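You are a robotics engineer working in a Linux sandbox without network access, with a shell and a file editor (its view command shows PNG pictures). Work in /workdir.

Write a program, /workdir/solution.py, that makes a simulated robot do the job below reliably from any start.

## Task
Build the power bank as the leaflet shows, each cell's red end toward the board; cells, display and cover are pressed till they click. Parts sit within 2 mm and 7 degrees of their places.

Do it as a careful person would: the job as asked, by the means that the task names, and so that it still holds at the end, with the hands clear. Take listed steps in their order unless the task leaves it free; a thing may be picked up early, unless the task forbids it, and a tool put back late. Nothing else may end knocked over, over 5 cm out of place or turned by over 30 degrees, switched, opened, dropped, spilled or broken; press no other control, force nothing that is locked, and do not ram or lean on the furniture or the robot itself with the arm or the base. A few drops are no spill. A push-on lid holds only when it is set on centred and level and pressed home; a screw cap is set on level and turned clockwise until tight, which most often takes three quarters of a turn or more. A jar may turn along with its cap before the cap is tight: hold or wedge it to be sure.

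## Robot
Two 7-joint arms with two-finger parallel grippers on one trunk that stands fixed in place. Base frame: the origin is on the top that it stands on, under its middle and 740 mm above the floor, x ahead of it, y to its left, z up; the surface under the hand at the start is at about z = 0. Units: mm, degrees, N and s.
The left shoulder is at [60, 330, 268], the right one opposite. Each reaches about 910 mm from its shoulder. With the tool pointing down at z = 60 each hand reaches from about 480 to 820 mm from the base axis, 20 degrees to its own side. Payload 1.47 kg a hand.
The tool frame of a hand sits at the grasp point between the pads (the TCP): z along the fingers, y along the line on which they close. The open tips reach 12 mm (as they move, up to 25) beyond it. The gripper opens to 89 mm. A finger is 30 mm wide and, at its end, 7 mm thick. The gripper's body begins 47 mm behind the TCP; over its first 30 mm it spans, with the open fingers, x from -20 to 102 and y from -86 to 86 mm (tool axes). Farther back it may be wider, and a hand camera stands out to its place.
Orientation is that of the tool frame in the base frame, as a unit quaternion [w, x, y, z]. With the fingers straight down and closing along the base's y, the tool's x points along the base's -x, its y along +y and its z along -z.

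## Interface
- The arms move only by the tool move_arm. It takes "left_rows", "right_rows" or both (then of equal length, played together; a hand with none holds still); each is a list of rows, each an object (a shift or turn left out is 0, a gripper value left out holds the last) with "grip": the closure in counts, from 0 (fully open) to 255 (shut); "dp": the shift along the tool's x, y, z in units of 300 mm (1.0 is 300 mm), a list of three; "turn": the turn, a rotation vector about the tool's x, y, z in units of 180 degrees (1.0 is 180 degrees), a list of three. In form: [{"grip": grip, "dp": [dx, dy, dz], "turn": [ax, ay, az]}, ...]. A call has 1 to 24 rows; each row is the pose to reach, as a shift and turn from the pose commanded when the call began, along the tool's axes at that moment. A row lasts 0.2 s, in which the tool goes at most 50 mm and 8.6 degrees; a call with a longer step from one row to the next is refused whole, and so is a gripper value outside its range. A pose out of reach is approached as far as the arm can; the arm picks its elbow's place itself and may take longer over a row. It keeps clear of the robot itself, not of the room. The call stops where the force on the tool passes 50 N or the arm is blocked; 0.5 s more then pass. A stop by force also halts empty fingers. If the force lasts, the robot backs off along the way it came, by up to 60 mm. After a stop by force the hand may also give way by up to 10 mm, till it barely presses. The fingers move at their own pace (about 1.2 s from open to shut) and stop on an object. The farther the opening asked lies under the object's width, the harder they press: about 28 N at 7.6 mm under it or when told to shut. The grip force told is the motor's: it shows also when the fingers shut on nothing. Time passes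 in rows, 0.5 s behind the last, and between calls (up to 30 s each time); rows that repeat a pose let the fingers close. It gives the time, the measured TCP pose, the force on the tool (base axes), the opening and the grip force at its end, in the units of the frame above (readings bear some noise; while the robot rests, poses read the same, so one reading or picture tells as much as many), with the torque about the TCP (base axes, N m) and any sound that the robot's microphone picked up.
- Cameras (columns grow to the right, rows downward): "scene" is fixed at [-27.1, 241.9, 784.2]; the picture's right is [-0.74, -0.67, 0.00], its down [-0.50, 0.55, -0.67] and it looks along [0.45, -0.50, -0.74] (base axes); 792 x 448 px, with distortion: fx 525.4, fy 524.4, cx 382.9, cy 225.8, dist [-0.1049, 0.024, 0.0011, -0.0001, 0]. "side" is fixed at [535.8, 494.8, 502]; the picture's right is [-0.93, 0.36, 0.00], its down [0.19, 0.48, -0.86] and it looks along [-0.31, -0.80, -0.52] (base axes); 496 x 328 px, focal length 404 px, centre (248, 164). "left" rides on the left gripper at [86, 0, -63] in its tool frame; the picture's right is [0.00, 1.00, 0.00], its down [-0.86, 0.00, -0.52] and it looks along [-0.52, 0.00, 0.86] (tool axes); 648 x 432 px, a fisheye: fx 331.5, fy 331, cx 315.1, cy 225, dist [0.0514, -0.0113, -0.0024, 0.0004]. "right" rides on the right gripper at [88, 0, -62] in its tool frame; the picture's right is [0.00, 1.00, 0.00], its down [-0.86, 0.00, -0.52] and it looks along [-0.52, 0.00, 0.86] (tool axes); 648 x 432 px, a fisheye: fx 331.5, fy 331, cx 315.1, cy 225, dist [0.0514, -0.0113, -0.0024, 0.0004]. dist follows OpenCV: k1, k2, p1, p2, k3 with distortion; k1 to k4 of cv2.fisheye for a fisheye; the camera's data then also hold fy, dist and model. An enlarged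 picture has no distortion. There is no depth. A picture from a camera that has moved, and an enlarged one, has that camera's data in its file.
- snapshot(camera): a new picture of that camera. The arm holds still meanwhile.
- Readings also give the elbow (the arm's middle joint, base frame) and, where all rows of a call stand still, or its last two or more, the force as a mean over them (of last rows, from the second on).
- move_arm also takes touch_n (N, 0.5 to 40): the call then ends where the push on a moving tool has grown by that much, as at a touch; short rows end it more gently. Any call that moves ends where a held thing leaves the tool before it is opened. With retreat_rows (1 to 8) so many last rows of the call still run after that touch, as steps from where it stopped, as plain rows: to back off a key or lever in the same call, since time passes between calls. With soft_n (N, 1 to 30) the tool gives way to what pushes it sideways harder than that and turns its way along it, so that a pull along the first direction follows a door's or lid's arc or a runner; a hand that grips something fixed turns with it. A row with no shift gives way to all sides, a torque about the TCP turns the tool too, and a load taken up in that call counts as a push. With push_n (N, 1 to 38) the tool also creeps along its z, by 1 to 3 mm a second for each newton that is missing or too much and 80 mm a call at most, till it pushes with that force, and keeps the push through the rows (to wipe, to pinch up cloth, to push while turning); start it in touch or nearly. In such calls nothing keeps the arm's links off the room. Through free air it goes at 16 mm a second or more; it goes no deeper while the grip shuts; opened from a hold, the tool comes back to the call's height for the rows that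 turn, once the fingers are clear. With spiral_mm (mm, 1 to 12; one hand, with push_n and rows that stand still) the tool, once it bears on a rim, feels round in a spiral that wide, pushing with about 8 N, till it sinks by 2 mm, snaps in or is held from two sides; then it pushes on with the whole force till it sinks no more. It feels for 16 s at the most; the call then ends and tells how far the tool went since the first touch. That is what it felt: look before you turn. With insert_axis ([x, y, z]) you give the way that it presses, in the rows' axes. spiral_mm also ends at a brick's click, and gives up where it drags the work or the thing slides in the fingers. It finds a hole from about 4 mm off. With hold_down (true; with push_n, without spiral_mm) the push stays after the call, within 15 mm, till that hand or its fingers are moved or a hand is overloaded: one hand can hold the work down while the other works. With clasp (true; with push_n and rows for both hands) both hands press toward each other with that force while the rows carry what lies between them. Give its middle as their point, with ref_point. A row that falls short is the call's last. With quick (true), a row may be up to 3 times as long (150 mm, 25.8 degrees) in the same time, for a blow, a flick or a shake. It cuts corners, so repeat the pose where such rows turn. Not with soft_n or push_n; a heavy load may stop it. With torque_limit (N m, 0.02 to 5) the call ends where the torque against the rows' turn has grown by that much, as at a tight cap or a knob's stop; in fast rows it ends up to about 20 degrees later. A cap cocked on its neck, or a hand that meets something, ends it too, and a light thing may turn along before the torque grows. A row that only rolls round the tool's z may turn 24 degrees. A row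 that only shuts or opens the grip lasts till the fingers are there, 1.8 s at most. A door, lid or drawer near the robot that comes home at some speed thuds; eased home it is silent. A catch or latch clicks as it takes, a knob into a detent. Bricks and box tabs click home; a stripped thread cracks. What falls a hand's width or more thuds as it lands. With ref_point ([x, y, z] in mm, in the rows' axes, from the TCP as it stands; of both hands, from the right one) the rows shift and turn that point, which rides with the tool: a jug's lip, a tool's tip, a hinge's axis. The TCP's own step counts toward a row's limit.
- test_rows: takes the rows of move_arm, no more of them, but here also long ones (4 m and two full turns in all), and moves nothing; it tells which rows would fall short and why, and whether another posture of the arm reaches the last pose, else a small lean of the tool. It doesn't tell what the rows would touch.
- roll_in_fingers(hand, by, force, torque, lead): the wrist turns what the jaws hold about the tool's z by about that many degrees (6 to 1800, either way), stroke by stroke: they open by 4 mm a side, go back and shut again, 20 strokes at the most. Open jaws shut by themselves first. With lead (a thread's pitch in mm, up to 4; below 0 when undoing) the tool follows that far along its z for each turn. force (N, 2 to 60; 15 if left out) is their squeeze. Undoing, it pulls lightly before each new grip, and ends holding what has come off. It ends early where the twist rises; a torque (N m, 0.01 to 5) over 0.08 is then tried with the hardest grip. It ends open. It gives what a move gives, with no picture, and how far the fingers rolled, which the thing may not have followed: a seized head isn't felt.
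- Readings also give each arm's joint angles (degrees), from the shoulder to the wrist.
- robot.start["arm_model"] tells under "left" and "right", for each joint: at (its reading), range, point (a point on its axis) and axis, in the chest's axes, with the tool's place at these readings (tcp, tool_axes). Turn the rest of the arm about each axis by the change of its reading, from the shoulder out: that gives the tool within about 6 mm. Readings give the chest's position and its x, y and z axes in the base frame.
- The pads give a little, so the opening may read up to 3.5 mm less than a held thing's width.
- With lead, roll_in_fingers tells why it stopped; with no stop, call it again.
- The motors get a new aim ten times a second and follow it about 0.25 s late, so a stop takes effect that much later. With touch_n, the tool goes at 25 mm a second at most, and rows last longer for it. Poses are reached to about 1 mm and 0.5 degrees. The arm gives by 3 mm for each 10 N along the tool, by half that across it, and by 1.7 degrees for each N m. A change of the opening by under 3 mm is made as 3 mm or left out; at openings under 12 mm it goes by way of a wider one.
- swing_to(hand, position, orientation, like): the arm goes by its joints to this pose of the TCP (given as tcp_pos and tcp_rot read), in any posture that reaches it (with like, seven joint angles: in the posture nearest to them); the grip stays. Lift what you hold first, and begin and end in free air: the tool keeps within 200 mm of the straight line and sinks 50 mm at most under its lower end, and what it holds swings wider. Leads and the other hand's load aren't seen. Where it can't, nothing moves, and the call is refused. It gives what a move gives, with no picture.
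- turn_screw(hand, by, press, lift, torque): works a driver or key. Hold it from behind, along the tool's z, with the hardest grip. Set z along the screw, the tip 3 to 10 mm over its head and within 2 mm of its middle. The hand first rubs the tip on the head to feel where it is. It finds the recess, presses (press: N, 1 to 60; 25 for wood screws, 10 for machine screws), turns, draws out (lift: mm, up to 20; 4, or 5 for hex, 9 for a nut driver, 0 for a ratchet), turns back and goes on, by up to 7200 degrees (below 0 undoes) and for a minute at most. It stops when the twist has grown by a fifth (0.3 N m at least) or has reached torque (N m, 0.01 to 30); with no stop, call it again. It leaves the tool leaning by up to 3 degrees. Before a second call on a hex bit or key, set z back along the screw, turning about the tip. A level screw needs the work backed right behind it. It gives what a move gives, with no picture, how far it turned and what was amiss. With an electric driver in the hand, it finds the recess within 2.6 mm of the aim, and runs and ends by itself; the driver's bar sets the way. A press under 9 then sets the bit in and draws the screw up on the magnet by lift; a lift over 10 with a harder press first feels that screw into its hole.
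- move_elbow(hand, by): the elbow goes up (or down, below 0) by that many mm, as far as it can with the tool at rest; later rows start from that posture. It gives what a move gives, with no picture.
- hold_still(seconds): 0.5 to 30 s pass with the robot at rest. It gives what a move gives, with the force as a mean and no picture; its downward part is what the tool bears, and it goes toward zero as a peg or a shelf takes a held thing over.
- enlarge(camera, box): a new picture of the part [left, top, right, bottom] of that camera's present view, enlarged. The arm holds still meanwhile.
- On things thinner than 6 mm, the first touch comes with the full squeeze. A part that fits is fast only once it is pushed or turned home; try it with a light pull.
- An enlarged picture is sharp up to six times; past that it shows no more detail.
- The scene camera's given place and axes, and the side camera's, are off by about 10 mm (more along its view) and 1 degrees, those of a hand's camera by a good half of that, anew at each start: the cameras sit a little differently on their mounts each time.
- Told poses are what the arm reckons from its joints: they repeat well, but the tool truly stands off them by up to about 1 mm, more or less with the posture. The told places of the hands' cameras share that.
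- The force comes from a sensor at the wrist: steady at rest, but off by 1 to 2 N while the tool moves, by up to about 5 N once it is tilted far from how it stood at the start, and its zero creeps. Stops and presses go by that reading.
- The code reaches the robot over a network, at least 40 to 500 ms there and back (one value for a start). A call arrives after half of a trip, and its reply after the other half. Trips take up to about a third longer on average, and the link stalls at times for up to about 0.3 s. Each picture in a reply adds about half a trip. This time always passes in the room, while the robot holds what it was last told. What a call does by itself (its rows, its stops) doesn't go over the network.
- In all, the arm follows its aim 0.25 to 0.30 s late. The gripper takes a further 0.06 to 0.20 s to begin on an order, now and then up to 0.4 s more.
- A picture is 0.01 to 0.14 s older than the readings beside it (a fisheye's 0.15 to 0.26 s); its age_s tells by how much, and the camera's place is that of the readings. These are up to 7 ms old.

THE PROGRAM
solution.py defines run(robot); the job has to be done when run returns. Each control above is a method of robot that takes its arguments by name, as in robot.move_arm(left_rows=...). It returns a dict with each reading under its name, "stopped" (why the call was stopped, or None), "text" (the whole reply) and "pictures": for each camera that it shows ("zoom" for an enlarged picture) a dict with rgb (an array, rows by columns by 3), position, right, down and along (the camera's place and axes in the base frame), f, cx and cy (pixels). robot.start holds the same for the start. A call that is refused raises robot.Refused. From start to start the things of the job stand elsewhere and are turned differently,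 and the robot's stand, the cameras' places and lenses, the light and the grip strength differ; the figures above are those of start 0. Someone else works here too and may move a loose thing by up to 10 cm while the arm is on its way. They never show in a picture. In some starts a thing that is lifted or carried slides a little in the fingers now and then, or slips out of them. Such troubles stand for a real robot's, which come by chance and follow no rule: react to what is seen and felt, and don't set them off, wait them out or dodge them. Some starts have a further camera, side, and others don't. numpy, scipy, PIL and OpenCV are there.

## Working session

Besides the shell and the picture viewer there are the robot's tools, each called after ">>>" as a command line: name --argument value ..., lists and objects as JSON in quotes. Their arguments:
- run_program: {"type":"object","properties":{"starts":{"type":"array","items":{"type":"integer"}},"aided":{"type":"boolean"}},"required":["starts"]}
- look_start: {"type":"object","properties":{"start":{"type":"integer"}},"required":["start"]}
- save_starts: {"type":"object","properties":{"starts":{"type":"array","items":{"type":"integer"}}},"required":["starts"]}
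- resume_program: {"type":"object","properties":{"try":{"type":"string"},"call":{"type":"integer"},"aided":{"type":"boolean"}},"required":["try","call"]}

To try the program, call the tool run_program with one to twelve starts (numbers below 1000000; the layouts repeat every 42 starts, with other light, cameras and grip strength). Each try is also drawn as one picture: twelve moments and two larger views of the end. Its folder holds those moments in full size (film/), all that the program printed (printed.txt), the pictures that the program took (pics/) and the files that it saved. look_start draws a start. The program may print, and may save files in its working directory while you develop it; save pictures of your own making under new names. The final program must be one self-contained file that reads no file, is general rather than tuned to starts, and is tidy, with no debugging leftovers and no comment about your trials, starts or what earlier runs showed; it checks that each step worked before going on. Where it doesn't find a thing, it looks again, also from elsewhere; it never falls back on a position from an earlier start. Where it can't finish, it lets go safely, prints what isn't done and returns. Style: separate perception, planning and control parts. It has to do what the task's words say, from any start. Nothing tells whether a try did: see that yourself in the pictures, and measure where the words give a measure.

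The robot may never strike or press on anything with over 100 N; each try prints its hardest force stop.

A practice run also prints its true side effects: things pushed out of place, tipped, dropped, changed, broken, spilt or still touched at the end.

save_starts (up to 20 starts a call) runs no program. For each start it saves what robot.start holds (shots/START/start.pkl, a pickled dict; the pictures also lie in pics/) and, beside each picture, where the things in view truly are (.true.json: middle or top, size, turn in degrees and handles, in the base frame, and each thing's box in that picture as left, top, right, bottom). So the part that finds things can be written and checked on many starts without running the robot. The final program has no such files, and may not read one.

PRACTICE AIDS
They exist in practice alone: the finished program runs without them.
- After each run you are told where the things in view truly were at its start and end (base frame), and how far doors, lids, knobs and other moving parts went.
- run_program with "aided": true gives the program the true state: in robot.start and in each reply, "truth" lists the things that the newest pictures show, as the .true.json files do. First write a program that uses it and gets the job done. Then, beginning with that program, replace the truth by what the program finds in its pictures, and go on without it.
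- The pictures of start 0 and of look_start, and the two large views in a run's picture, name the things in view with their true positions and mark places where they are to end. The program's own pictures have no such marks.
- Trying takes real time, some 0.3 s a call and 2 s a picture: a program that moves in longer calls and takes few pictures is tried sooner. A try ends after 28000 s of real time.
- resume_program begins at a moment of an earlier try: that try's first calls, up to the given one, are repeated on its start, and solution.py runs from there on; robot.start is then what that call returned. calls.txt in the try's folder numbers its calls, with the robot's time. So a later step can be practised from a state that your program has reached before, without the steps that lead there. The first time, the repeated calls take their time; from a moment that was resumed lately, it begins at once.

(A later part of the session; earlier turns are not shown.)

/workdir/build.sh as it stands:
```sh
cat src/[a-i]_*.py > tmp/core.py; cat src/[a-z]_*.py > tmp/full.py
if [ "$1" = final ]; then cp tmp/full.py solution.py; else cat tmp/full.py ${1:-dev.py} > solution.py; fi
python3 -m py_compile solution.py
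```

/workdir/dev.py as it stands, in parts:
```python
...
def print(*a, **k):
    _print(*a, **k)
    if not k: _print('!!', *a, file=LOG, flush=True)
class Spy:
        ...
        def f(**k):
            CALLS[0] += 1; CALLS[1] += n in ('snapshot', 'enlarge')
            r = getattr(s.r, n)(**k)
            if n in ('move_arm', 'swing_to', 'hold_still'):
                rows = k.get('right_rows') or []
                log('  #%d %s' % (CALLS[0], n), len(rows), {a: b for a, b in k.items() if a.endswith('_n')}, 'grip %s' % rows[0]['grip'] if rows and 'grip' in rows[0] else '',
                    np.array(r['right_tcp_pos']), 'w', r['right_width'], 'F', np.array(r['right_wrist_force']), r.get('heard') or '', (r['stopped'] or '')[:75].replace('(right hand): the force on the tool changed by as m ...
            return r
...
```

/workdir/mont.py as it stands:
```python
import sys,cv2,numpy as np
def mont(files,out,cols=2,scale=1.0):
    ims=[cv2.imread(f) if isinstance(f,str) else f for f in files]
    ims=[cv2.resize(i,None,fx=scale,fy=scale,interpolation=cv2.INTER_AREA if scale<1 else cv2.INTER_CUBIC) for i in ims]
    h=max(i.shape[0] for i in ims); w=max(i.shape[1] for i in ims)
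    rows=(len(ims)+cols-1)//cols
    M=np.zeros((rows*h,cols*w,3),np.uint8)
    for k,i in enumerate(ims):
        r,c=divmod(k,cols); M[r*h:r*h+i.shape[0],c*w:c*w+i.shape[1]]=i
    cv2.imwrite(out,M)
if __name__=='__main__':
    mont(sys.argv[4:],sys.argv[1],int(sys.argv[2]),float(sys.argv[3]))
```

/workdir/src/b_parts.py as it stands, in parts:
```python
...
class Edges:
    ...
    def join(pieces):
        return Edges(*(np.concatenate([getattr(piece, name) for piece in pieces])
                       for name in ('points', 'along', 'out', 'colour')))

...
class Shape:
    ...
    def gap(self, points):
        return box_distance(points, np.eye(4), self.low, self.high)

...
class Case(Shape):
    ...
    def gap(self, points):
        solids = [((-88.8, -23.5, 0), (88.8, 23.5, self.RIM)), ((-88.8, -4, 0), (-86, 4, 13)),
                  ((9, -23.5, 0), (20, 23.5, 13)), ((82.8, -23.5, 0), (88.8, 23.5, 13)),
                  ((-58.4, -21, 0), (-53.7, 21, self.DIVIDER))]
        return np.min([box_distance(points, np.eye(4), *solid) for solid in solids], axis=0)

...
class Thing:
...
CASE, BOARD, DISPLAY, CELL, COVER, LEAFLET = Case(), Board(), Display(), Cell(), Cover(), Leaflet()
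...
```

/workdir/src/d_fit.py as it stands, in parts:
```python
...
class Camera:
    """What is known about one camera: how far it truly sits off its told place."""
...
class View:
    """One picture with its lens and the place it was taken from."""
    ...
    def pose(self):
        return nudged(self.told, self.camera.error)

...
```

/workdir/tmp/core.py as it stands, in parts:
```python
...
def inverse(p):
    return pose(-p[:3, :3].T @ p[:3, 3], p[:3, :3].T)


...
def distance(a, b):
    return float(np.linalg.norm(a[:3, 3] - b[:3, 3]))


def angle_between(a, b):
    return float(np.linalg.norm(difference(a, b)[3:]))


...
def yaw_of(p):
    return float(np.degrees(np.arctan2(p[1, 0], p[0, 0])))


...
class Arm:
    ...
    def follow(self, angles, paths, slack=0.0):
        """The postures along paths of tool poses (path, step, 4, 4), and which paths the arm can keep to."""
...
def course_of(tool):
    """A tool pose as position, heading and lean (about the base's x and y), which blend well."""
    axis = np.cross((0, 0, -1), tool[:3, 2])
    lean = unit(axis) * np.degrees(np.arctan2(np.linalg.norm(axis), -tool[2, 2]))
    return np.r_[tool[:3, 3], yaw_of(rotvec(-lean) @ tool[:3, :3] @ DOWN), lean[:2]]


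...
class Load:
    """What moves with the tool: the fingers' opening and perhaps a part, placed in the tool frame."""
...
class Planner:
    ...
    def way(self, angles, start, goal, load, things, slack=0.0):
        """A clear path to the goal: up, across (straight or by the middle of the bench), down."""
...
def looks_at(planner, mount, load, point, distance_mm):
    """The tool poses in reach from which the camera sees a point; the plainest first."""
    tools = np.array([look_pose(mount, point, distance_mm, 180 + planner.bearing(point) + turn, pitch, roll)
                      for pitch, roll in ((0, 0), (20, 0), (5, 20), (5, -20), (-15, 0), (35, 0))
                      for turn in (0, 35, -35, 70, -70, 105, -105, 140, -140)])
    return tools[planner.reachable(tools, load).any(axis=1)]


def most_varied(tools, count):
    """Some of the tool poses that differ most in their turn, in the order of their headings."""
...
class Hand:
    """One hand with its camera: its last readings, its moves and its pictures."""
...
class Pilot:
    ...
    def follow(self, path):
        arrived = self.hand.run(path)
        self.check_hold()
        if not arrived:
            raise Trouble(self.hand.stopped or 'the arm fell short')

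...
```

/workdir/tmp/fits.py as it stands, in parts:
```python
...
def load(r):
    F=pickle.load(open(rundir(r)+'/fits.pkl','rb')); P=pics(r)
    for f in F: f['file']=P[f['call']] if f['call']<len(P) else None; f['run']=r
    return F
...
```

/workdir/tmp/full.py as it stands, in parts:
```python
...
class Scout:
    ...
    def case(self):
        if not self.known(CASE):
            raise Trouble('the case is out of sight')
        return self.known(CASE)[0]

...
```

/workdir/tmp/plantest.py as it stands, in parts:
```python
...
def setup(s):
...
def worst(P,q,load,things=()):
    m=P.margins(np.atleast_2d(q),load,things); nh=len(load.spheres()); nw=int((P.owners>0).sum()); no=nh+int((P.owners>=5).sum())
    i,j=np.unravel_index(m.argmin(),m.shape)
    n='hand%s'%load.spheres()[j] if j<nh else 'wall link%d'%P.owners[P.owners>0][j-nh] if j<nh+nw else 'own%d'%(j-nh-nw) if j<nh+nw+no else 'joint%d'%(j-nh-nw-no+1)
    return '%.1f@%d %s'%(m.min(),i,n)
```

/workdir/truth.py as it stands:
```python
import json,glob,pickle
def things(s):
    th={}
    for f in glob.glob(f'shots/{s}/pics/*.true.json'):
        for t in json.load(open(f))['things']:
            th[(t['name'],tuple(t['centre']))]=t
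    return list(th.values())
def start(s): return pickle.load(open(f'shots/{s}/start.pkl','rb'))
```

```bash
cd /workdir && cat > tmp/t8.py <<'E'
import sys; sys.path.insert(0,'tmp')
from plantest import *
from fits import load
d,P,T=setup(6); P.room.leaflet=None
F=load('024_start6'); f=[f for f in F if f['call']==28][0]; case=Thing(CASE,f['guess'])
v=View(dict(f['meta'],rgb=np.zeros((9,9,3))),Camera())
import json
p=d['pictures']['right']; lens=View(p,Camera()); w,x,y,z=d['right_tcp_rot']; mount=inverse(pose(d['right_tcp_pos'],Rotation.from_quat((x,y,z,w)).as_matrix()))@lens.told
tools=most_varied(looks_at(P,mount,Load(88.8),case.middle,195),8)
goal=min(tools,key=lambda t:distance(t,f['tool'])+angle_between(t,f['tool']))
a0=np.array([-35,-14,81,142,21,42,-16.])
r=P.way(a0,P.hub,goal,Load(88.8),[case])
if r is None: r=P.way(a0,P.hub,goal,Load(88.8),[case],5)
print(len(r[0]),r[1])
post,k=P.arm.follow(a0,r[0][None])
for t,q in zip(r[0],post[0]): print(course_of(t),q,worst(P,q,Load(88.8)))
E
OMP_NUM_THREADS=1 python3 tmp/t8.py; grep -n "#10[6-9]" runs/024_start6/log.txt | cut -c1-200
```

```text
25 [  25.02  -52.94   43.58  176.63   31.73   42.51 -145.72]
[ 335.    -50.    100.   -134.47    0.      0.  ] [-34.78 -14.15  80.81 142.51  21.23  41.79 -15.95] 34.5@0 joint4
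[ 334.75  -55.    100.29 -127.74    0.      0.  ] [-31.81 -13.61  77.44 143.31  20.27  41.52 -22.47] 33.7@0 joint4
[ 334.5   -60.    100.57 -121.      0.      0.  ] [-28.99 -13.41  74.19 144.06  19.74  41.37 -29.32] 32.9@0 joint4
[ 334.25  -65.    100.86 -114.26    0.      0.  ] [-26.4  -13.45  71.16 144.79  19.49  41.3  -36.39] 32.2@0 joint4
[ 334.    -70.    101.15 -107.52    0.      0.  ] [-24.03 -13.63  68.34 145.51  19.4   41.27 -43.58] 31.5@0 joint4
[ 333.75  -75.    101.44 -100.78    0.      0.  ] [-21.86 -13.89  65.71 146.2   19.38  41.26 -50.85] 30.8@0 joint4
[333.5  -80.   101.72 -94.04   0.     0.  ] [-19.85 -14.21  63.23 146.89  19.4   41.28 -58.15] 30.1@0 joint4
[333.25 -85.   102.01 -87.31   0.     0.  ] [-17.97 -14.55  60.87 147.57  19.42  41.3  -65.46] 29.4@0 joint4
[333.   -90.   102.3  -80.57   0.     0.  ] [-16.2  -14.91  58.61 148.23  19.43  41.33 -72.76] 28.8@0 joint4
[332.75 -95.   102.58 -73.83   0.     0.  ] [-14.53 -15.28  56.43 148.89  19.41  41.36 -80.07] 28.1@0 joint4
[ 332.5  -100.    102.87  -67.09    0.      0.  ] [-12.94 -15.66  54.32 149.55  19.37  41.4  -87.36] 27.5@0 joint4
[ 332.25 -105.    103.16  -60.35    0.      0.  ] [-11.42 -16.04  52.26 150.19  19.29  41.43 -94.63] 26.8@0 joint4
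[ 332.   -110.    103.44  -53.61    0.      0.  ] [  -9.96  -16.43   50.26  150.83   19.17   41.47 -101.89] 26.2@0 joint4
[ 331.75 -115.    103.73  -46.88    0.      0.  ] [  -8.55  -16.82   48.29  151.46   19.02   41.51 -109.13] 25.5@0 joint4
[ 331.5  -120.    104.02  -40.14    0.      0.  ] [  -7.2   -17.21   46.35  152.08   18.83   41.55 -116.35] 24.9@0 joint4
[ 331.25 -125.    104.31  -33.4     0.      0.  ] [  -5.88  -17.6    44.45  152.69   18.6    41.59 -123.56] 24.3@0 joint4
[ 331.   -130.    104.59  -26.66    0.      0.  ] [  -4.61  -17.99   42.56  153.29   18.32   41.64 -130.74] 23.7@0 joint4
[ 330.75 -135.    104.88  -19.92    0.      0.  ] [  -3.38  -18.38   40.7   153.89   18.01   41.68 -137.91] 23.1@0 joint4
[ 330.5  -140.    105.17  -13.19    0.      0.  ] [  -2.18  -18.77   38.85  154.48   17.66   41.72 -145.05] 22.5@0 joint4
[ 330.25 -145.    105.45   -6.45    0.      0.  ] [  -1.02  -19.17   37.02  155.05   17.26   41.77 -152.18] 18.8@0 joint7
[ 330.   -150.    105.74    0.29    0.      0.  ] [   0.12  -19.56   35.19  155.62   16.82   41.82 -159.29] 11.7@0 joint7
[ 305.51 -150.05  105.74    0.29    0.02   -3.75] [   4.77  -27.37   36.2   161.74   21.28   39.85 -158.4 ] 12.6@0 joint7
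[ 281.02 -150.11  105.74    0.29    0.04   -7.5 ] [  10.45  -35.44   37.72  167.35   25.3    39.08 -156.  ] 9.7@0 joint4
[ 256.53 -150.16  105.74    0.29    0.06  -11.25] [  17.15  -43.98   40.11  172.36   28.8    39.86 -151.83] 4.6@0 joint4
[ 232.03 -150.22  105.74    0.29    0.08  -15.  ] [  25.03  -52.97   43.59  176.64   31.73   42.52 -145.71] 0.4@0 joint4
110:  #106 move_arm 24 {}  [ 231.9 -150.4  105.8] w 88.8 F [0.1 0.3 0. ]   [  32  -49   33  178   18   39 -136] 
111:  #107 hold_still 0 {}  [ 232.7 -138.4  105.6] w 88.8 F [0.1 0.3 0.1]  stopped (right hand): the arm was blocked (forearm on someth  
113:  #109 move_arm 5 {}  [ 266.3 -114.9  107.8] w 88.8 F [ 0.6  0.1 -0.1]    
```

```bash
cd /workdir && grep -n "!!" runs/024_start5/log.txt | cut -c1-100 | head -8; awk 'NR>=385 && NR<=440' runs/024_start5/log.txt | grep -v "scan\|span 12\|hold_still" | cut -c1-200
```

```text
237:!! cell: the cell does not go down into its seat
364:!! cell: the arm fell short
392:!! cell: the arm fell short
417:!! cell: the arm fell short
447:!! cell: the arm fell short
536:!! cell: the arm fell short
563:!! cell: the arm fell short
567:!! cell: the arm fell short
  fit p73 refit cell span 3 q 1.00 n 171 (149.3 -393.6 9.0 | 0.0 0.0 -45.3) d [ 0.1 -0.2 -0.1  0.   0.   0.1]
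  fit p74 refit cell span 3 q 0.99 n 171 (149.4 -393.6 9.0 | 0.0 0.0 -45.3) d [-0.  -0.1  0.1  0.   0.   0.1]
> plan cell(149.3 -393.6 9.0 | 0.0 0.0 -45.3)
< plan 0.2s cost 59 open 70.4 swing False (159.6 -383.5 26.2 | 180.0 -50.0 -135.3)
  #238 move_arm 1 {} grip 53 [ 187.8 -369.1   69.4] w 70.4 F [ 0.7 -1.6  0.4]    
  #239 move_arm 5 {}  [ 185.8 -367.9   64.3] w 70.4 F [ 0.9 -1.8  0.4]    
!! cell: the arm fell short
  #240 move_arm 3 {}  [ 204.7 -354.6   90.9] w 70.4 F [ 0.9 -1.3  0.1]    
> review
  #241 move_arm 1 {} grip 0 [ 204.8 -354.5   90.7] w 88.4 F [ 0.8 -1.4  0.2]    
  #242 move_arm 4 {}  [ 210.2 -328.    98.5] w 88.4 F [ 1.2 -2.2 -0.1]    
  fit p75 refit cell span 3 q 0.96 n 171 (149.5 -393.4 9.3 | -0.0 0.0 -45.3) d [-0.   0.3  0.2 -0.   0.  -0. ]
  fit p76 refit cell span 3 q 0.95 n 171 (149.5 -393.5 9.1 | -0.0 0.0 -45.3) d [ 0.   0.2  0.2 -0.   0.  -0. ]
< review 0.4s 
> fetch cell
> plan cell(149.5 -393.4 9.3 | -0.0 0.0 -45.3)
< plan 0.3s None
> plan cell(149.5 -393.5 9.1 | -0.0 0.0 -45.3)
< plan 0.3s None
> shift cell(149.5 -393.4 9.3 | -0.0 0.0 -45.3)
> plan cell(149.5 -393.4 9.3 | -0.0 0.0 -45.3)
< plan 2.1s cost 70 open 78.0 swing False (158.1 -387.9 27.1 | 180.0 -40.0 -147.3)
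  #246 move_arm 1 {} grip 32 [ 210.1 -328.1   98.4] w 77.5 F [ 1.4 -2.2 -0.1]    
  #247 move_arm 5 {}  [ 188.1 -368.    68.9] w 77.5 F [ 0.9 -1.2  0.4]    
  fit p77 refit cell span 3 q 0.98 n 170 (149.3 -393.6 8.9 | 0.0 0.0 -45.3) d [-0.  -0.4 -0.3  0.   0.   0. ]
  fit p78 refit cell span 3 q 0.99 n 171 (149.2 -393.6 8.9 | 0.0 0.0 -45.3) d [-0.1 -0.3 -0.2  0.   0.   0. ]
> plan cell(149.3 -393.6 8.9 | 0.0 0.0 -45.3)
< plan 0.2s cost 70 open 78.0 swing False (157.8 -388.1 26.8 | 180.0 -40.0 -147.3)
  #251 move_arm 4 {}  [ 186.7 -369.3   67.6] w 77.5 F [ 0.9 -1.4  0.3]    
!! cell: the arm fell short
> review
  #252 move_arm 1 {} grip 0 [ 186.6 -369.3   67.5] w 88.4 F [ 0.9 -1.3  0.3]    
  #253 move_arm 5 {}  [ 198.4 -350.5  108. ] w 88.4 F [ 0.7 -1.4 -0.3]    
  fit p79 refit cell span 3 q 0.99 n 171 (149.4 -393.7 9.1 | -0.0 0.0 -45.3) d [ 0.2  0.1  0.2 -0.   0.  -0. ]
  fit p80 refit cell span 3 q 0.98 n 171 (149.4 -393.7 9.1 | -0.0 0.0 -45.3) d [ 0.2  0.1  0.2 -0.   0.  -0. ]
< review 0.3s 
> fetch cell
> plan cell(149.4 -393.7 9.1 | -0.0 0.0 -45.3)
< plan 0.3s None
> plan cell(149.4 -393.7 9.1 | -0.0 0.0 -45.3)
< plan 0.3s None
> shift cell(149.4 -393.7 9.1 | -0.0 0.0 -45.3)
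> plan cell(149.4 -393.7 9.1 | -0.0 0.0 -45.3)
< plan 2.0s cost 70 open 78.0 swing False (158.0 -388.2 26.9 | -180.0 40.0 32.7)
  #257 move_arm 1 {} grip 32 [ 198.1 -350.7  107.6] w 77.5 F [ 0.5 -1.2 -0.3]    
  #258 move_arm 23 {}  [ 188.1 -368.5   68.8] w 77.5 F [ 0.9 -1.9  0.4]   [  5 -16   3 166 -16  68 -14] 
  fit p81 refit cell span 3 q 0.65 n 148 (149.1 -393.9 8.8 | 0.0 -0.0 -45.7) d [-0.  -0.4 -0.3  0.  -0.  -0.4]
  fit p81 refit cell span 3 q 0.61 n 132 (148.8 -394.0 8.7 | -0.0 -0.3 -45.3) d [-0.2 -0.7 -0.4  0.  -0.3  0. ]
  fit p82 refit cell span 3 q 0.69 n 171 (149.1 -393.9 8.8 | 0.0 -0.0 -45.9) d [-0.1 -0.4 -0.3  0.  -0.  -0.5]
```

```bash
cd /workdir && awk 'NR>=205 && NR<=384' runs/024_start5/log.txt | grep -v "span 12\|hold_still\|^> plan\|^< \(fetch\|place\|press_home\)" | grep -v "^  #.*move_arm [0-9] {}  " | cut -c1-185
```

```text
  fit p45 refit case span 3 q 0.84 n 323 (438.7 -197.2 2.5 | -0.1 0.2 -19.8) d [ 0.  -0.1 -0.1 -0.   0.  -0. ]
  fit p45 refit case span 3 q 0.85 n 323 (438.6 -197.2 2.5 | -0.3 0.2 -19.8) d [ 0.  -0.1 -0.1 -0.2  0.1 -0. ]
  #135 move_arm 3 {'touch_n': 4.0}  [ 414.9 -199.8   42.9] w 18.0 F [-0.1  0.3 -0.4]  stopped in row 3 (right hand): the force on the tool changed  
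  fit p46 refit_held cell span 0 q 0.72 n 207 (415.2 -200.7 42.0 | -0.5 0.1 -19.7) d [ 0.1  0.2 -0.1  0.  -0.1  0. ]
  fit p46 refit_held cell span 2 q 0.72 n 207 (415.2 -200.7 42.0 | -0.5 0.1 -19.7) d [ 0.1  0.2 -0.1  0.  -0.1  0. ]
  fit p46 refit_held cell span 10 q 0.72 n 207 (415.2 -200.7 42.0 | -0.5 0.1 -19.7) d [ 0.1  0.2 -0.1 -0.  -0.1  0. ]
  fit p47 refit case span 3 q 0.86 n 308 (438.3 -197.1 2.4 | -0.1 0.1 -19.8) d [-0.4  0.  -0.1 -0.  -0.1  0. ]
  fit p47 refit case span 3 q 0.87 n 308 (438.3 -197.1 2.5 | -0.2 -0.0 -19.8) d [-0.4  0.   0.  -0.1 -0.2  0. ]
  fit p48 refit_held cell span 0 q 0.70 n 207 (414.8 -201.1 27.9 | -0.1 -0.1 -19.7) d [-0.1 -0.3  0.   0.   0.1 -0.1]
  fit p48 refit_held cell span 2 q 0.70 n 207 (414.8 -201.1 27.9 | -0.1 -0.1 -19.7) d [-0.1 -0.3  0.   0.   0.1 -0.1]
  fit p48 refit_held cell span 10 q 0.70 n 207 (414.8 -201.1 27.9 | -0.1 -0.1 -19.7) d [-0.1 -0.3  0.   0.   0.1 -0.1]
  fit p49 refit case span 3 q 0.82 n 320 (438.9 -197.4 2.5 | -0.1 0.2 -19.8) d [ 0.7 -0.1  0.1  0.   0.1 -0. ]
  fit p49 refit case span 3 q 0.82 n 319 (438.9 -197.4 2.5 | -0.1 0.2 -19.8) d [ 0.7 -0.1  0.   0.   0.1 -0. ]
  #145 move_arm 4 {'touch_n': 4.0}  [ 415.4 -200.1   43.5] w 18.0 F [-0.7  0.4 -0.2]  stopped in row 3 (right hand): the force on the tool changed  
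> lay_down
  fit p50 refit_held cell span 0 q 0.63 n 207 (415.9 -200.1 23.3 | 0.2 0.3 -19.8) d [ 0.   0.1  0.1 -0.   0.   0. ]
  fit p50 refit_held cell span 2 q 0.63 n 207 (415.9 -200.1 23.3 | 0.2 0.3 -19.8) d [ 0.   0.1  0.1 -0.   0.   0. ]
  fit p50 refit_held cell span 10 q 0.64 n 207 (415.9 -200.1 23.3 | 0.2 0.4 -19.8) d [ 0.   0.1  0.1 -0.   0.1  0. ]
  #149 move_arm 17 {'touch_n': 4.0}  [ 420.2 -129.7   32.3] w 18.0 F [-0.5 -0.1  0.6]  stopped in row 16 (right hand): the force on the tool change [  38   11   -9  140    4   29 -134] 
  #150 move_arm 1 {} grip 189 [ 420.2 -129.7   32.2] w 23.1 F [-0.4  0.  -0.1]    
  fit p51 refit cell span 3 q 1.00 n 171 (420.3 -129.6 12.5 | 0.0 0.0 -19.9) d [-0.4  0.3  0.5 -0.   0.   0.1]
< lay_down 0.7s 
!! cell: the cell does not go down into its seat
> review
  #154 move_arm 1 {} grip 0 [ 420.3 -130.4   77.5] w 88.7 F [-0.4 -0.1  0. ]    
  fit p52 refit case span 3 q 0.96 n 645 (438.1 -197.0 2.5 | -0.1 0.1 -19.8) d [-0.9  0.1  0.  -0.  -0.1  0. ]
  fit p53 refit cell span 3 q 0.86 n 171 (420.8 -129.8 11.8 | 0.0 0.0 -19.9) d [ 0.5 -0.  -0.6 -0.   0.   0. ]
  fit p53 refit cell span 3 q 0.98 n 171 (420.4 -130.0 12.7 | 0.0 0.9 -19.6) d [ 0.2 -0.3  0.2  0.   0.9  0.3]
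< review 0.4s 
> fetch cell
< plan 0.2s cost 0 open 29.4 swing False (420.7 -130.1 33.1 | 180.0 -0.9 160.4)
  #159 move_arm 1 {} grip 171 [ 426.6 -192.1  108.5] w 29.2 F [-0.3  0.2 -0.3]    
  fit p54 refit cell span 3 q 1.00 n 171 (420.5 -129.6 12.4 | -0.0 0.0 -19.9) d [ 0.   0.4 -0.2 -0.   0.  -0.3]
  fit p55 refit case span 3 q 0.88 n 324 (438.0 -196.9 2.6 | -0.2 0.0 -19.8) d [-0.2  0.   0.1 -0.  -0.  -0.1]
  fit p55 refit case span 3 q 0.88 n 324 (438.0 -196.9 2.6 | -0.2 -0.0 -19.8) d [-0.2  0.   0.1 -0.1 -0.1 -0. ]
< plan 0.2s cost 0 open 29.4 swing False (420.5 -129.6 32.9 | -180.0 -0.0 160.1)
  #165 move_arm 9 {'touch_n': 4.0}  [ 420.2 -129.9   33. ] w 29.2 F [-0.2 -0.2  0.2]   [  36   11   -7  141    3   28 -133] 
  #166 move_arm 1 {} grip 228 [ 420.3 -129.8   33.3] w 18.0 F [-0.2  0.   0.5]    
> place cell
  fit p56 refit_held cell span 0 q 0.68 n 207 (414.0 -199.9 40.6 | -0.1 -0.0 -20.0) d [ 0.  -0.  -0.6  0.  -0.1 -0.2]
  fit p56 refit_held cell span 2 q 0.68 n 207 (414.0 -199.9 40.6 | -0.1 -0.0 -20.0) d [ 0.  -0.  -0.6  0.  -0.1 -0.2]
  fit p56 refit_held cell span 10 q 0.68 n 207 (414.0 -199.9 40.6 | -0.1 -0.0 -20.0) d [ 0.1 -0.  -0.6  0.  -0.1 -0.2]
  fit p57 refit case span 3 q 0.88 n 313 (438.2 -197.1 2.8 | -0.2 0.1 -19.8) d [ 0.3 -0.1  0.1 -0.   0.   0.1]
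  fit p57 refit case span 3 q 0.88 n 315 (438.2 -197.1 2.8 | -0.4 0.1 -19.8) d [ 0.3 -0.1  0.2 -0.2  0.1  0.1]
  fit p58 refit_held cell span 0 q 0.69 n 207 (415.1 -200.7 28.0 | -0.1 -0.0 -20.0) d [ 0.   0.  -0.5 -0.   0.   0. ]
  fit p58 refit_held cell span 2 q 0.69 n 207 (415.1 -200.7 28.0 | -0.1 -0.0 -20.0) d [ 0.   0.  -0.5 -0.   0.   0. ]
  fit p58 refit_held cell span 10 q 0.69 n 207 (415.1 -200.7 27.9 | -0.1 -0.0 -20.0) d [ 0.   0.  -0.5 -0.  -0.   0. ]
  fit p59 refit case span 3 q 0.89 n 327 (438.5 -197.0 2.8 | -0.2 0.0 -19.8) d [ 0.2  0.1 -0.   0.  -0.   0. ]
  fit p59 refit case span 3 q 0.89 n 327 (438.5 -197.0 2.8 | -0.1 0.0 -19.8) d [ 0.2  0.2 -0.   0.1 -0.   0. ]
  #177 move_arm 3 {'touch_n': 4.0}  [ 415.  -200.6   42.2] w 18.0 F [-0.5  0.   1.6]    
  #178 move_arm 1 {} grip 189 [ 415.1 -200.3   41.2] w 23.1 F [-0.1  0.  -0.2]    
  fit p60 refit cell span 3 q 0.86 n 171 (415.2 -200.6 21.1 | -0.0 0.0 -19.9) d [ 0.2 -0.3  1.   0.   0.  -0.1]
  fit p60 refit cell span 3 q 0.88 n 171 (414.9 -200.5 21.4 | -0.2 0.6 -19.9) d [-0.2 -0.3  1.4 -0.   0.5 -0.1]
  fit p61 refit case span 3 q 0.84 n 383 (439.6 -197.8 2.8 | -0.1 0.2 -19.8) d [ 1.3 -0.3  0.   0.   0.2 -0.1]
  fit p61 refit case span 3 q 0.84 n 383 (439.6 -197.8 2.7 | -0.1 0.3 -19.8) d [ 1.3 -0.3 -0.   0.1  0.3 -0.1]
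rests_on cell [-1.2  0.1  7.   0.1 -0.2 -0. ] True
rests_on cell [-1.2  0.1  7.   0.1 -0.2 -0. ] True
> press_home cell(415.2 -200.6 21.1 | -0.0 0.0 -19.9)
  #183 move_arm 1 {} grip 255 [ 415.2 -199.8   86.8] w 0.0 F [-0.2 -0.4 -0.2]    
  #186 move_arm 12 {'touch_n': 15}  [ 416.9 -200.8   47. ] w 0.0 F [0.  0.7 1.3] snap stopped in row 12 (right hand): the force on the tool change [  30    4  -10  147    1   29 -141] 
> fetch cell
< plan 0.4s cost 8 open 29.4 swing True (239.4 -287.7 29.5 | 172.0 0.0 -67.9)
  #188 move_arm 17 {}  [334.2 -49.8  99.7] w 0.0 F [-0.1 -0.4 -0.4]   [ 36  -2  10 143   1  40  -1] 
  #189 swing_to 0 {}  [335.  -49.9  99.7] w 0.0 F [-0.3 -0.2 -0.4]   [-35 -14  81 143  21  42 -16] [-36. -16.  82. 142.  23.  42. -18.]
  #190 move_arm 1 {} grip 171 [334.9 -49.9  99.9] w 28.9 F [-0.2 -0.2 -0.1]    
  #191 move_arm 17 {}  [ 245.3 -284.8   84.3] w 28.9 F [ 0.  -0.3 -0.2]   [-22 -50  46 173  36  62  55] 
  fit p62 refit cell span 3 q 1.00 n 171 (236.7 -289.5 8.7 | -0.0 -0.0 -67.8) d [ 0.7 -0.3 -0.5  0.  -0.   0.1]
< plan 0.2s cost 8 open 29.4 swing False (239.3 -288.5 28.9 | 172.0 -0.0 -67.8)
  #195 move_arm 10 {'touch_n': 4.0}  [ 239.3 -288.7   28.3] w 28.9 F [-0.1 -0.2 -0.3]   [ -7 -28  31 178  23  37  68] 
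  #196 move_arm 1 {} grip 228 [ 239.2 -288.8   28.2] w 18.4 F [ 0.  -0.4 -0.1]    
> place cell
  fit p63 refit_held cell span 0 q 0.70 n 207 (424.1 -180.3 47.0 | -8.5 -0.4 -20.0) d [ 0.4  0.1  0.1 -0.  -0.5 -0.2]
  fit p63 refit_held cell span 2 q 0.70 n 207 (424.1 -180.3 47.0 | -8.5 -0.4 -20.0) d [ 0.4  0.1  0.1 -0.  -0.5 -0.2]
  fit p63 refit_held cell span 10 q 0.70 n 207 (424.1 -180.3 47.0 | -8.5 -0.4 -20.0) d [ 0.4  0.1  0.1  0.  -0.5 -0.2]
  fit p64 refit case span 3 q 0.94 n 420 (438.8 -197.1 2.7 | -0.1 0.2 -19.8) d [-1.   0.4 -0.1  0.1 -0.   0. ]
  fit p64 refit case span 3 q 0.94 n 420 (438.8 -197.1 2.7 | 0.1 0.1 -19.8) d [-1.   0.4 -0.1  0.3 -0.1  0. ]
  fit p65 refit_held cell span 0 q 0.75 n 207 (422.9 -179.0 34.4 | -8.0 0.2 -19.7) d [ 0.  -0.3  0.2 -0.  -0.2 -0.1]
  fit p65 refit_held cell span 2 q 0.75 n 207 (422.9 -179.0 34.4 | -8.0 0.2 -19.7) d [ 0.  -0.3  0.2 -0.  -0.2 -0.1]
  fit p65 refit_held cell span 10 q 0.75 n 207 (422.9 -179.0 34.4 | -8.0 0.2 -19.7) d [ 0.  -0.3  0.2 -0.  -0.2 -0.1]
  fit p66 refit case span 3 q 0.90 n 441 (438.8 -197.3 2.8 | -0.1 0.1 -19.9) d [ 0.1 -0.2  0.1  0.  -0.1 -0. ]
  fit p66 refit case span 3 q 0.90 n 443 (438.8 -197.3 2.7 | 0.0 -0.0 -19.8) d [ 0.1 -0.2  0.1  0.1 -0.2 -0. ]
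  #207 move_arm 3 {'touch_n': 4.0}  [ 424.2 -177.5   46.2] w 18.4 F [ 0.1 -0.8 -0.7]    
  #208 move_arm 1 {} grip 189 [ 424.1 -177.6   46.1] w 22.8 F [ 0.1 -0.6 -0.3]    
  fit p67 refit cell span 3 q 0.91 n 161 (423.9 -180.3 21.8 | -0.0 -0.0 -19.8) d [ 1.  -0.1  1.8  0.  -0.   0.1]
  fit p67 refit cell span 3 q 0.96 n 167 (423.5 -180.2 21.8 | -0.1 -1.4 -19.6) d [ 0.6 -0.1  1.9 -0.  -1.5  0.2]
  fit p68 refit case span 3 q 0.97 n 433 (438.9 -197.2 2.7 | -0.0 0.0 -19.8) d [ 0.1  0.1 -0.   0.  -0.   0.1]
rests_on cell [ 0.5 -0.3  7.9 -0.  -1.5  0.2] True
rests_on cell [ 0.5 -0.3  7.9 -0.  -1.5  0.2] True
> press_home cell(423.5 -180.2 21.8 | -0.1 -1.4 -19.6)
  #213 move_arm 1 {} grip 255 [ 426.  -171.4   90.4] w 0.0 F [ 0.4 -0.9 -0.5]    
  #216 move_arm 11 {'touch_n': 15}  [ 424.5 -179.9   47.2] w 0.0 F [-0.8 -0.4  1.9] snap stopped in row 11 (right hand): the force on the tool change [-13   7  35 144  -9  30  49] 
> fetch cell
< plan 0.3s None
< plan 0.3s None
> shift cell(149.8 -391.9 9.8 | -0.0 1.0 -46.6)
< plan 2.0s cost 54 open 76.0 swing True (164.2 -378.7 27.0 | 178.4 -50.0 -135.4)
  #218 move_arm 10 {}  [335.4 -49.4 100.1] w 0.0 F [ 0.  -0.2 -0.4]   [  1  -3  45 143   4  39  -3] 
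  #219 swing_to 0 {}  [335.  -49.8  99.8] w 0.0 F [ 0.   0.  -0.1]   [-35 -14  81 142  22  42 -16] [-36. -16.  82. 142.  23.  42. -18.]
  #220 move_arm 1 {} grip 37 [335.2 -49.9  99.8] w 75.5 F [ 0.1 -0.2 -0.2]    
  #221 move_arm 24 {}  [ 329.7 -149.9   99.8] w 75.5 F [ 0.  -0.4 -0.3]   [-39 -50  74 152  56  62  86] 
  #222 move_arm 15 {}  [ 195.7 -350.8   62.4] w 75.5 F [ 1.6 -2.1  0.2]   [-61 -58  95 158  32  79 120] 
  fit p69 refit cell span 3 q 0.98 n 114 (149.4 -393.5 8.9 | 0.0 0.0 -45.3) d [ 0.9 -1.4 -0.8 -0.   0.   1.3]
  fit p70 refit cell span 3 q 0.98 n 171 (149.4 -393.5 8.9 | 0.0 0.0 -45.3) d [ 0.9 -0.5 -0.   0.   0.   0.2]
< plan 0.2s cost 54 open 76.0 swing False (163.2 -379.8 26.2 | 180.0 -50.0 -135.3)
!! cell: the arm fell short
> review
  #228 move_arm 1 {} grip 0 [ 211.5 -335.2   81. ] w 88.4 F [ 1.3 -2.   0.1]    
  fit p71 refit cell span 3 q 0.92 n 171 (149.5 -393.5 8.9 | -0.0 0.0 -45.3) d [ 0.   0.1  0.  -0.   0.  -0.1]
  fit p71 refit cell span 3 q 0.95 n 171 (149.4 -393.4 9.3 | -0.0 1.0 -45.5) d [-0.1  0.1  0.4 -0.   1.  -0.2]
  fit p72 refit cell span 3 q 0.92 n 171 (149.5 -393.4 9.0 | -0.0 0.0 -45.3) d [-0.   0.1  0.1 -0.   0.  -0. ]
  fit p72 refit cell span 3 q 0.94 n 171 (149.4 -393.3 9.4 | -0.0 1.1 -45.5) d [-0.1  0.1  0.4 -0.   1.1 -0.2]
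< review 0.4s 
> fetch cell
< plan 0.3s None
< plan 0.3s None
> shift cell(149.5 -393.4 9.0 | -0.0 0.0 -45.3)
< plan 1.9s cost 70 open 78.0 swing False (158.0 -387.9 26.8 | 180.0 -40.0 -147.3)
  #233 move_arm 1 {} grip 32 [ 210.2 -341.5  106.8] w 77.5 F [ 0.5 -0.8 -0.1]    
```

```bash
cd /workdir && awk 'NR<=120' runs/024_start5/log.txt | grep "scan cell\|snapshot" | cut -c1-150 | head -30; grep -h "^rests_on" runs/02[34]*/log.txt | sed 's/[][]/ /g' | awk '{print $2,$3,$4,$5,$6,$7,$8,$9}' | uniq | sort -k1,1 -k4,4n | awk '{printf "%s | ", $0; if (NR%3==0) print ""}'
```

```text
  snapshot p2 (300.0 -89.9 300.1 | -179.8 0.2 45.0)
  snapshot p12 (300.8 -88.5 300.2 | 179.7 0.2 44.9)
  fit p14 scan cell span 8 q 0.94 n 171 (236.4 -289.5 8.2 | 0.0 0.0 -67.9) d [ 1.  -3.1 -2.3 -0.   0.   2.7]
  fit p14 scan cell span 8 q 0.90 n 171 (236.6 -288.9 9.0 | 0.0 0.3 -68.0) d [ 0.6 -2.7 -1.5 -0.   0.3  2.6]
  fit p15 scan cell span 8 q 0.75 n 171 (438.9 -400.5 4.5 | 0.0 -0.0 48.4) d [-2.7 -8.3 -6.   0.  -0.   2.7]
  fit p15 scan cell span 8 q 0.79 n 207 (437.1 -393.3 11.5 | -0.1 -4.2 52.0) d [ 1.1 -2.1  1.   0.1 -4.2  6.3]
  fit p15 scan cell span 12 q 0.75 n 171 (438.9 -400.5 4.5 | 0.0 -0.0 48.4) d [-2.7 -8.3 -6.   0.  -0.   2.7]
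  fit p15 scan cell span 12 q 0.79 n 207 (437.1 -393.3 11.5 | -0.1 -4.2 52.0) d [ 1.1 -2.1  1.   0.1 -4.2  6.3]
  fit p16 scan cell span 8 q 0.65 n 171 (149.1 -392.6 8.9 | -0.0 0.0 -45.5) d [ 2.6 -4.4 -1.6 -0.   0.   1.1]
  fit p16 scan cell span 8 q 0.67 n 171 (149.5 -391.9 9.5 | -0.0 0.3 -45.8) d [ 2.4 -3.7 -1.  -0.   0.3  0.8]
  fit p16 scan cell span 12 q 0.65 n 171 (149.1 -392.6 8.9 | -0.0 0.0 -45.5) d [ 2.6 -4.4 -1.6 -0.   0.   1.1]
  fit p16 scan cell span 12 q 0.67 n 171 (149.5 -391.9 9.5 | -0.0 0.3 -45.8) d [ 2.4 -3.7 -1.  -0.   0.3  0.8]
  fit p17 scan cell span 8 q 0.68 n 165 (149.0 -392.9 8.5 | -0.0 0.0 -45.4) d [  3.4 -19.3  -2.    0.    0.   -2.2]
  fit p17 scan cell span 8 q 0.75 n 128 (147.7 -395.4 6.2 | -0.0 1.0 -46.6) d [  4.3 -22.   -4.3   0.    1.   -3.3]
  snapshot p20 (367.5 -184.9 320.4 | 179.7 -45.0 25.4)
board -0.3 0. 1. -0. -0. -0.7 True | board -0.3 0.2 1. -0.1 -0. 0.4 True | board -0.6 -0.1 1.1 -0. 0. -0.2 True | 
board 0.9 -0.1 1.2 -0.1 0.9 0.3 True | board -0.4 0.1 1.3 0.1 -0. -0.3 True | board -0.6 0.3 1.5 0. 0.2 -0. True | 
board 1.2 -0. 1.5 -0.5 1.4 0.4 True | board -0.4 -0.2 1.6 1.1 -0. -0.1 True | board -0.5 -0.1 1.9 0. -0. 0.1 True | 
board -0.5 0.2 2.2 1.6 2. 0.7 True | board -0.8 4.7 6.3 -1.2 8.3 -0.1 False | cell -0.4 -0.6 6. 0. -0.2 0.9 True | 
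cell -4.6 -1.3 6.1 -0.2 10.7 3.5 False | cell -0.2 0.4 6.3 0.1 -0.1 -0.3 True | cell 0.3 -0. 6.6 0. 0.1 0.1 True | 
cell 0.5 -0.1 6.6 -0.1 -0. 0.2 True | cell 0.5 0.2 6.6 -0.5 1.4 -0.2 True | cell -0.1 0.1 6.7 0. 0. 0.1 True | 
cell 0.3 -0.2 6.7 0.1 -0. 0.2 True | cell 0. -0.3 6.8 -0.5 1.5 -0.6 True | cell -0. -0.1 6.9 -0.2 1.4 -0.7 True | 
cell 0.7 0.2 6.9 0. -0.5 0.2 True | cell -1.2 0.1 7. 0.1 -0.2 -0. True | cell 0.4 -0.1 7. -0.1 -0.1 -0. True | 
cell 0.5 -0.4 7. 0.1 -0.3 0.1 True | cell 0.3 0. 7.1 -0.2 -0. 0. True | cell -1.6 0.1 7.3 -0. 0.5 -0.3 True | 
cell -0.2 -0.4 7.5 0. -2.4 0.3 True | cell -0.7 -0. 7.6 0. 1.2 0. True | cell 0.5 -0.3 7.6 0. -0.1 -0.1 True | 
cell -0.7 0.3 7.8 0.1 -0.7 0.5 True | cell -0.3 -0.1 7.9 0. 0. -0.1 True | cell 0.5 -0.3 7.9 -0. -1.5 0.2 True | 
cell 0.6 -0.4 7.9 0.2 -0. -0.1 True | cell -1.1 -0.2 8.1 0.9 1. -0. True | cell 1.7 0.1 8.3 0.2 1.2 -0.4 True | 
cell 0.9 -0.1 8.4 0. -0. 1.7 True | cell -1.2 -0.1 8.5 -0.1 1.4 0.3 True | cell -1.2 0.4 8.6 -0.9 -2.2 -1.1 True | 
cell 1.8 0.2 8.6 -0.4 1.4 -0. True | cell 0.9 0.3 8.7 0.1 -0. -0. True | cell 1.6 0. 8.7 -0. -0. -0.1 True | 
cell 1. 0.3 8.9 0.2 -2.4 0.2 True | cell -1.8 -0.3 9.1 1.1 0.8 0.4 True | cell 0.8 -0.2 9.1 -0. -0. 0.8 True | 
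cell -2.7 0.3 9.2 -1.5 -3.6 0.2 True | cell -2. 0.2 9.7 -0. -2.5 -0. True | cell -3.2 0.1 10.5 0. 0.1 -0.1 False | 
cover 0. -0.3 -0.2 0.4 0.4 -0.2 True | cover -1. -0.1 0.4 0.3 0.2 0. True | cover -0. 0.1 1.2 0. -0. 0.2 True | 
cover -1.6 0.2 1.2 0.1 -0. -0. True | cover 0.1 0.1 1.3 0. -0. -0.2 True | cover -0.7 -0.1 1.5 -0.1 0.2 0.4 True | 
cover 0.4 -0.4 1.6 -0.6 -0.3 0.2 True | cover -0.1 0.4 1.9 0. 0. 0.2 True | display -0.3 0.3 0.3 0.3 1. 0.1 True | 
display -0.5 -0. 1.1 0.7 1.4 0.3 True | display 0.6 -0.1 1.1 -0.1 -0. 0.2 True | display 0.7 -0.4 1.1 0.1 -0.1 -0.4 True | 
display -0.4 0.5 1.3 -0.1 -0.1 0.1 True | display 0.2 0.7 1.3 -0. -0. 0.4 True | display 0.2 0.7 1.3 0.1 -0. 0.2 True | 
display 0.8 -0.1 1.3 -0.4 1.5 0.3 True | display 0.4 -0.5 1.7 -0.2 1.4 -0.1 True | display 0.5 -1.4 1.8 -0.2 -2.5 0.2 True | 
```

```bash
cd /workdir && grep -n "#22[2-9]\|#23[0-9]" runs/024_start5/log.txt | cut -c1-200; cat > tmp/dev_t.py <<'E'

np.set_printoptions(precision=1, suppress=True, linewidth=200)
def run(robot):
    print(robot.start['text'][:1500])
    hand = Hand(robot, 'right')
    print(hand.pose, hand.angles)
    rows = [{'dp': [0, 0, k * 6 / 300]} for k in range(1, 8)]
    r = robot.test_rows(right_rows=rows)
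    print({k: v for k, v in r.items() if k not in ('pictures',)})
E
sh build.sh tmp/dev_t.py
```

```text
357:  #222 move_arm 15 {}  [ 195.7 -350.8   62.4] w 75.5 F [ 1.6 -2.1  0.2]   [-61 -58  95 158  32  79 120] 
358:  #223 hold_still 0 {}  [ 195.7 -350.5   62.3] w 75.5 F [ 1.7 -1.9  0.1]    
363:  #226 move_arm 4 {}  [ 192.  -353.4   58.8] w 75.5 F [ 1.3 -1.8  0.2]    
365:  #227 move_arm 3 {}  [ 211.4 -335.2   81.2] w 75.5 F [ 1.3 -2.1  0. ]    
367:  #228 move_arm 1 {} grip 0 [ 211.5 -335.2   81. ] w 88.4 F [ 1.3 -2.   0.1]    
368:  #229 move_arm 5 {}  [ 210.3 -341.5  106.9] w 88.4 F [ 0.5 -0.7  0. ]    
369:  #230 hold_still 0 {}  [ 210.2 -341.5  106.9] w 88.4 F [ 0.4 -0.8 -0.2]    
383:  #233 move_arm 1 {} grip 32 [ 210.2 -341.5  106.8] w 77.5 F [ 0.5 -0.8 -0.1]    
384:  #234 move_arm 3 {}  [ 187.9 -368.9   69.5] w 77.5 F [ 0.7 -1.3  0.5]    
385:  #235 hold_still 0 {}  [ 187.8 -369.1   69.5] w 77.5 F [ 0.7 -1.5  0.4]    
390:  #238 move_arm 1 {} grip 53 [ 187.8 -369.1   69.4] w 70.4 F [ 0.7 -1.6  0.4]    
391:  #239 move_arm 5 {}  [ 185.8 -367.9   64.3] w 70.4 F [ 0.9 -1.8  0.4]    
```

>>> resume_program --try "runs/024_start5" --call 226

```text
start 5: the program ran to its end; ended at 356 s after 2 calls; force stops 0; side effects: none; picture: runs/025_start5/film.png
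truly, at the start (base frame, mm): power bank case middle [436.0, -197.0, 10.0], turned -19.0 degrees; charger board middle [387.0, 81.0, 14.0], turned -99.0 degrees; purple cell middle [470.0, -44.0, 12.0], turned 156.0 degrees; purple cell middle [149.0, -394.0, 9.0], turned -45.0 degrees; purple cell middle [236.0, -289.0, 9.0], turned -68.0 degrees; purple cell middle [437.0, -393.0, 11.0], turned 52.0 degrees; charge display middle [460.0, 69.0, 14.0], turned -99.0 degrees; power bank cover middle [229.0, -149.0, 7.0], turned -96.0 degrees; small parts mat middle [420.0, 76.0, 5.0], turned -99.0 degrees; scrap tray middle [399.0, 213.0, 11.0], turned -90.0 degrees; cell mat middle [433.0, -334.0, 4.0], turned -99.0 degrees; black work mat middle [417.0, -133.0, 2.0], turned -88.0 degrees; power bank leaflet middle [652.0, -143.0, 133.0], turned -90.0 degrees; phone cover middle [369.0, 398.0, 29.0], turned -90.0 degrees; orange phone leaflet middle [633.0, 398.0, 133.0], turned -90.0 degrees
truly, at the end (base frame, mm): power bank case middle [439.0, -197.0, 10.0], turned -20.0 degrees; charger board middle [372.0, -173.0, 14.0], turned -20.0 degrees; purple cell middle [470.0, -44.0, 12.0], turned 156.0 degrees; purple cell middle [149.0, -394.0, 9.0], turned -45.0 degrees; purple cell middle [423.0, -179.0, 14.0], turned -20.0 degrees; purple cell middle [415.0, -200.0, 14.0], turned -20.0 degrees; charge display middle [376.0, -175.0, 19.0], turned -20.0 degrees; power bank cover middle [229.0, -149.0, 7.0], turned -96.0 degrees; cell mat middle [433.0, -334.0, 4.0], turned -99.0 degrees; black work mat middle [417.0, -133.0, 2.0], turned -88.0 degrees; phone cover middle [369.0, 398.0, 29.0], turned -90.0 degrees; blue battery middle [429.0, 590.0, 14.0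], turned -90.0 degrees; green parts mat middle [389.0, 590.0, 5.0], turned -90.0 degrees; orange phone leaflet middle [633.0, 398.0, 133.0], turned -90.0 degrees
clock: 355.0
left_tcp_pos: [358.8, 469.8, 399.9]
left_tcp_rot: [0.0, -0.483, 0.875, 0.002]
left_wrist_force: [-0.2, -0.2, 0.0]
left_torque: [0.04, -0.03, 0.0]
left_width: 88.7
left_finger_force: 0.0
left_joint angles: [1.6, -28.7, -18.3, 113.8, -8.9, 93.6, -137.4]
left_elbow: [-36.1, 349.1, 548.7]
right_tcp_pos: [192.1, -353.4, 58.7]
right_tcp_rot: [-0.393, -0.342, 0.84, -0.153]
right_wrist_force: [1.3, -1.8, 0.2]
right_torque: [0.17, 0.1, -0.25]
right_width: 75.5
right_finger_force: 0.1
right_joint angles: [-59.8, -58.0, 95.6, 159.0, 32.5, 78.1, 120.6]
right_elbow: [-20.9, -87.1, 419.0]
right hand out of reach, approached as far as the arm can: row 1 (row 1: the arm would meet the robot's body; short by 4.0 mm and 0.0 degrees)
right joints allow a turn about the tool's z of: [0.0, -10.0]
chest position: [-0.1, -0.0, 267.9]
chest axes: [[1.0, 0.0, 0.0], [0.0, 1.0, 0.0], [0.0, 0.0, 1.0]]
[[  -0.5   -0.7   -0.6  192.1]
 [  -0.5    0.7   -0.5 -353.4]
 [   0.8    0.    -0.6   58.7]
 [   0.     0.     0.     1. ]] [-59.8 -58.   95.6 159.   32.5  78.1 120.6]
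{'stopped': None, 'text': "right hand would fall short: row 1, 2, 3, 4, 5, 6, 7 (row 1: the arm would meet the robot's body; short by 6.0 mm and 0.0 degrees; no clear posture reaches the last pose from here)", 'right hand would fall short': "row 1, 2, 3, 4, 5, 6, 7 (row 1: the arm would meet the robot's body; short by 6.0 mm and 0.0 degrees; no clear posture reaches the last pose from here)"}
```

```bash
cd /workdir && cat > tmp/t9.py <<'E'
import sys; sys.path.insert(0,'tmp')
from plantest import *
for s in range(32):
    d,P,T=setup(s); out=[]
    for n in ('cell','cover','case'):
        for t in T[n]:
            v=t.pose[:2,3]-P.arm.shoulder[:2]; r=np.linalg.norm(v); b=np.degrees(np.arctan2(v[1],v[0]))
            rel=(yaw_of(t.pose)-b+90)%180-90
            if r<(200 if n=='cell' else 270) or t.pose[1,3]<-410 or P.room.leaflet.gap(t.pose[:3,3])<25: out.append('%s(%.0f,%.0f) r%.0f rel%.0f yaw%.0f lf%.0f'%(n,*t.pose[:2,3],r,rel,yaw_of(t.pose),P.room.leaflet.gap(t.pose[:3,3])))
    print(s,'; '.join(out))
E
OMP_NUM_THREADS=1 python3 tmp/t9.py
```

```text
0 cell(475,-428) r427 rel30 yaw-163 lf82; cell(198,-352) r140 rel22 yaw13 lf340; cell(362,-451) r326 rel45 yaw-157 lf192; case(273,-187) r257 rel-1 yaw33 lf262
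1 cell(187,-334) r127 rel-54 yaw-56 lf364
2 cell(386,-414) r337 rel-84 yaw-98 lf182; cell(215,-235) r182 rel32 yaw-117 lf342; cell(220,-339) r160 rel-14 yaw163 lf337
3 cell(296,-420) r253 rel20 yaw179 lf237; cover(208,-214) r188 rel-5 yaw33 lf311
4 
5 cell(149,-394) r110 rel-9 yaw-45 lf409; cell(236,-289) r181 rel-81 yaw-68 lf320; cover(229,-149) r248 rel37 yaw-96 lf326
6 cell(234,-251) r191 rel7 yaw-149 lf313; cell(382,-443) r341 rel51 yaw32 lf235
7 cell(233,-421) r195 rel40 yaw-168 lf269; cell(109,-225) r116 rel-33 yaw32 lf373
8 cell(377,-416) r329 rel35 yaw-160 lf170; cell(531,-222) r483 rel80 yaw93 lf20; cell(237,-342) r178 rel82 yaw-102 lf307; case(277,-181) r263 rel28 yaw62 lf273
9 cell(265,-421) r224 rel38 yaw-166 lf216; cell(71,-202) r128 rel49 yaw-46 lf375; cell(159,-157) r199 rel70 yaw130 lf286
10 cell(270,-429) r232 rel-18 yaw-43 lf281; cell(364,-422) r318 rel-13 yaw150 lf188; cover(285,-293) r228 rel-16 yaw173 lf254
11 cell(307,-420) r263 rel75 yaw55 lf285; cell(186,-176) r199 rel-26 yaw-155 lf362
12 cell(335,-452) r301 rel43 yaw-161 lf252; cell(478,-419) r428 rel51 yaw-141 lf115; cell(253,-322) r193 rel58 yaw60 lf307
13 cell(535,-292) r477 rel83 yaw-92 lf11; cell(402,-452) r363 rel43 yaw23 lf154
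14 cell(308,-421) r264 rel38 yaw18 lf228; cell(184,-316) r125 rel-39 yaw147 lf350
15 cell(214,-235) r181 rel-30 yaw-178 lf342; cell(393,-440) r351 rel75 yaw-123 lf174
16 cell(116,-207) r135 rel12 yaw78 lf299; cell(264,-452) r238 rel8 yaw157 lf154; cell(249,-357) r191 rel9 yaw-179 lf151
17 cell(197,-276) r147 rel-10 yaw-168 lf305; cell(183,-200) r179 rel57 yaw104 lf320
18 cell(311,-447) r277 rel17 yaw172 lf255
19 cell(247,-387) r196 rel-24 yaw-41 lf299; cell(200,-282) r148 rel55 yaw-106 lf345
20 cell(210,-275) r160 rel-43 yaw157 lf334
21 cell(324,-435) r284 rel31 yaw9 lf217; cell(477,-440) r431 rel75 yaw-120 lf79; cell(243,-290) r187 rel-22 yaw170 lf291; case(262,-209) r236 rel-38 yaw173 lf271
22 cell(209,-361) r152 rel-77 yaw-89 lf351; cell(396,-440) r354 rel-69 yaw-87 lf196
23 
24 cell(186,-306) r128 rel30 yaw41 lf311; cell(395,-412) r345 rel-78 yaw-92 lf115
25 cell(443,-436) r397 rel30 yaw15 lf141; cell(255,-421) r215 rel-82 yaw-107 lf300; cell(149,-179) r175 rel34 yaw93 lf397
26 cell(371,-484) r347 rel39 yaw13 lf238; cell(117,-165) r175 rel-74 yaw-3 lf434
27 cell(240,-275) r188 rel73 yaw-90 lf301
28 cell(460,-443) r416 rel-2 yaw162 lf142; cell(330,-428) r287 rel-23 yaw-43 lf237; cell(193,-190) r193 rel53 yaw-81 lf349
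29 cell(346,-428) r302 rel-27 yaw-46 lf235; case(203,-129) r247 rel80 yaw-45 lf342
30 cell(162,-300) r106 rel-5 yaw-169 lf379
31 cell(175,-293) r121 rel-10 yaw8 lf385; cover(364,-437) r323 rel9 yaw170 lf228
```

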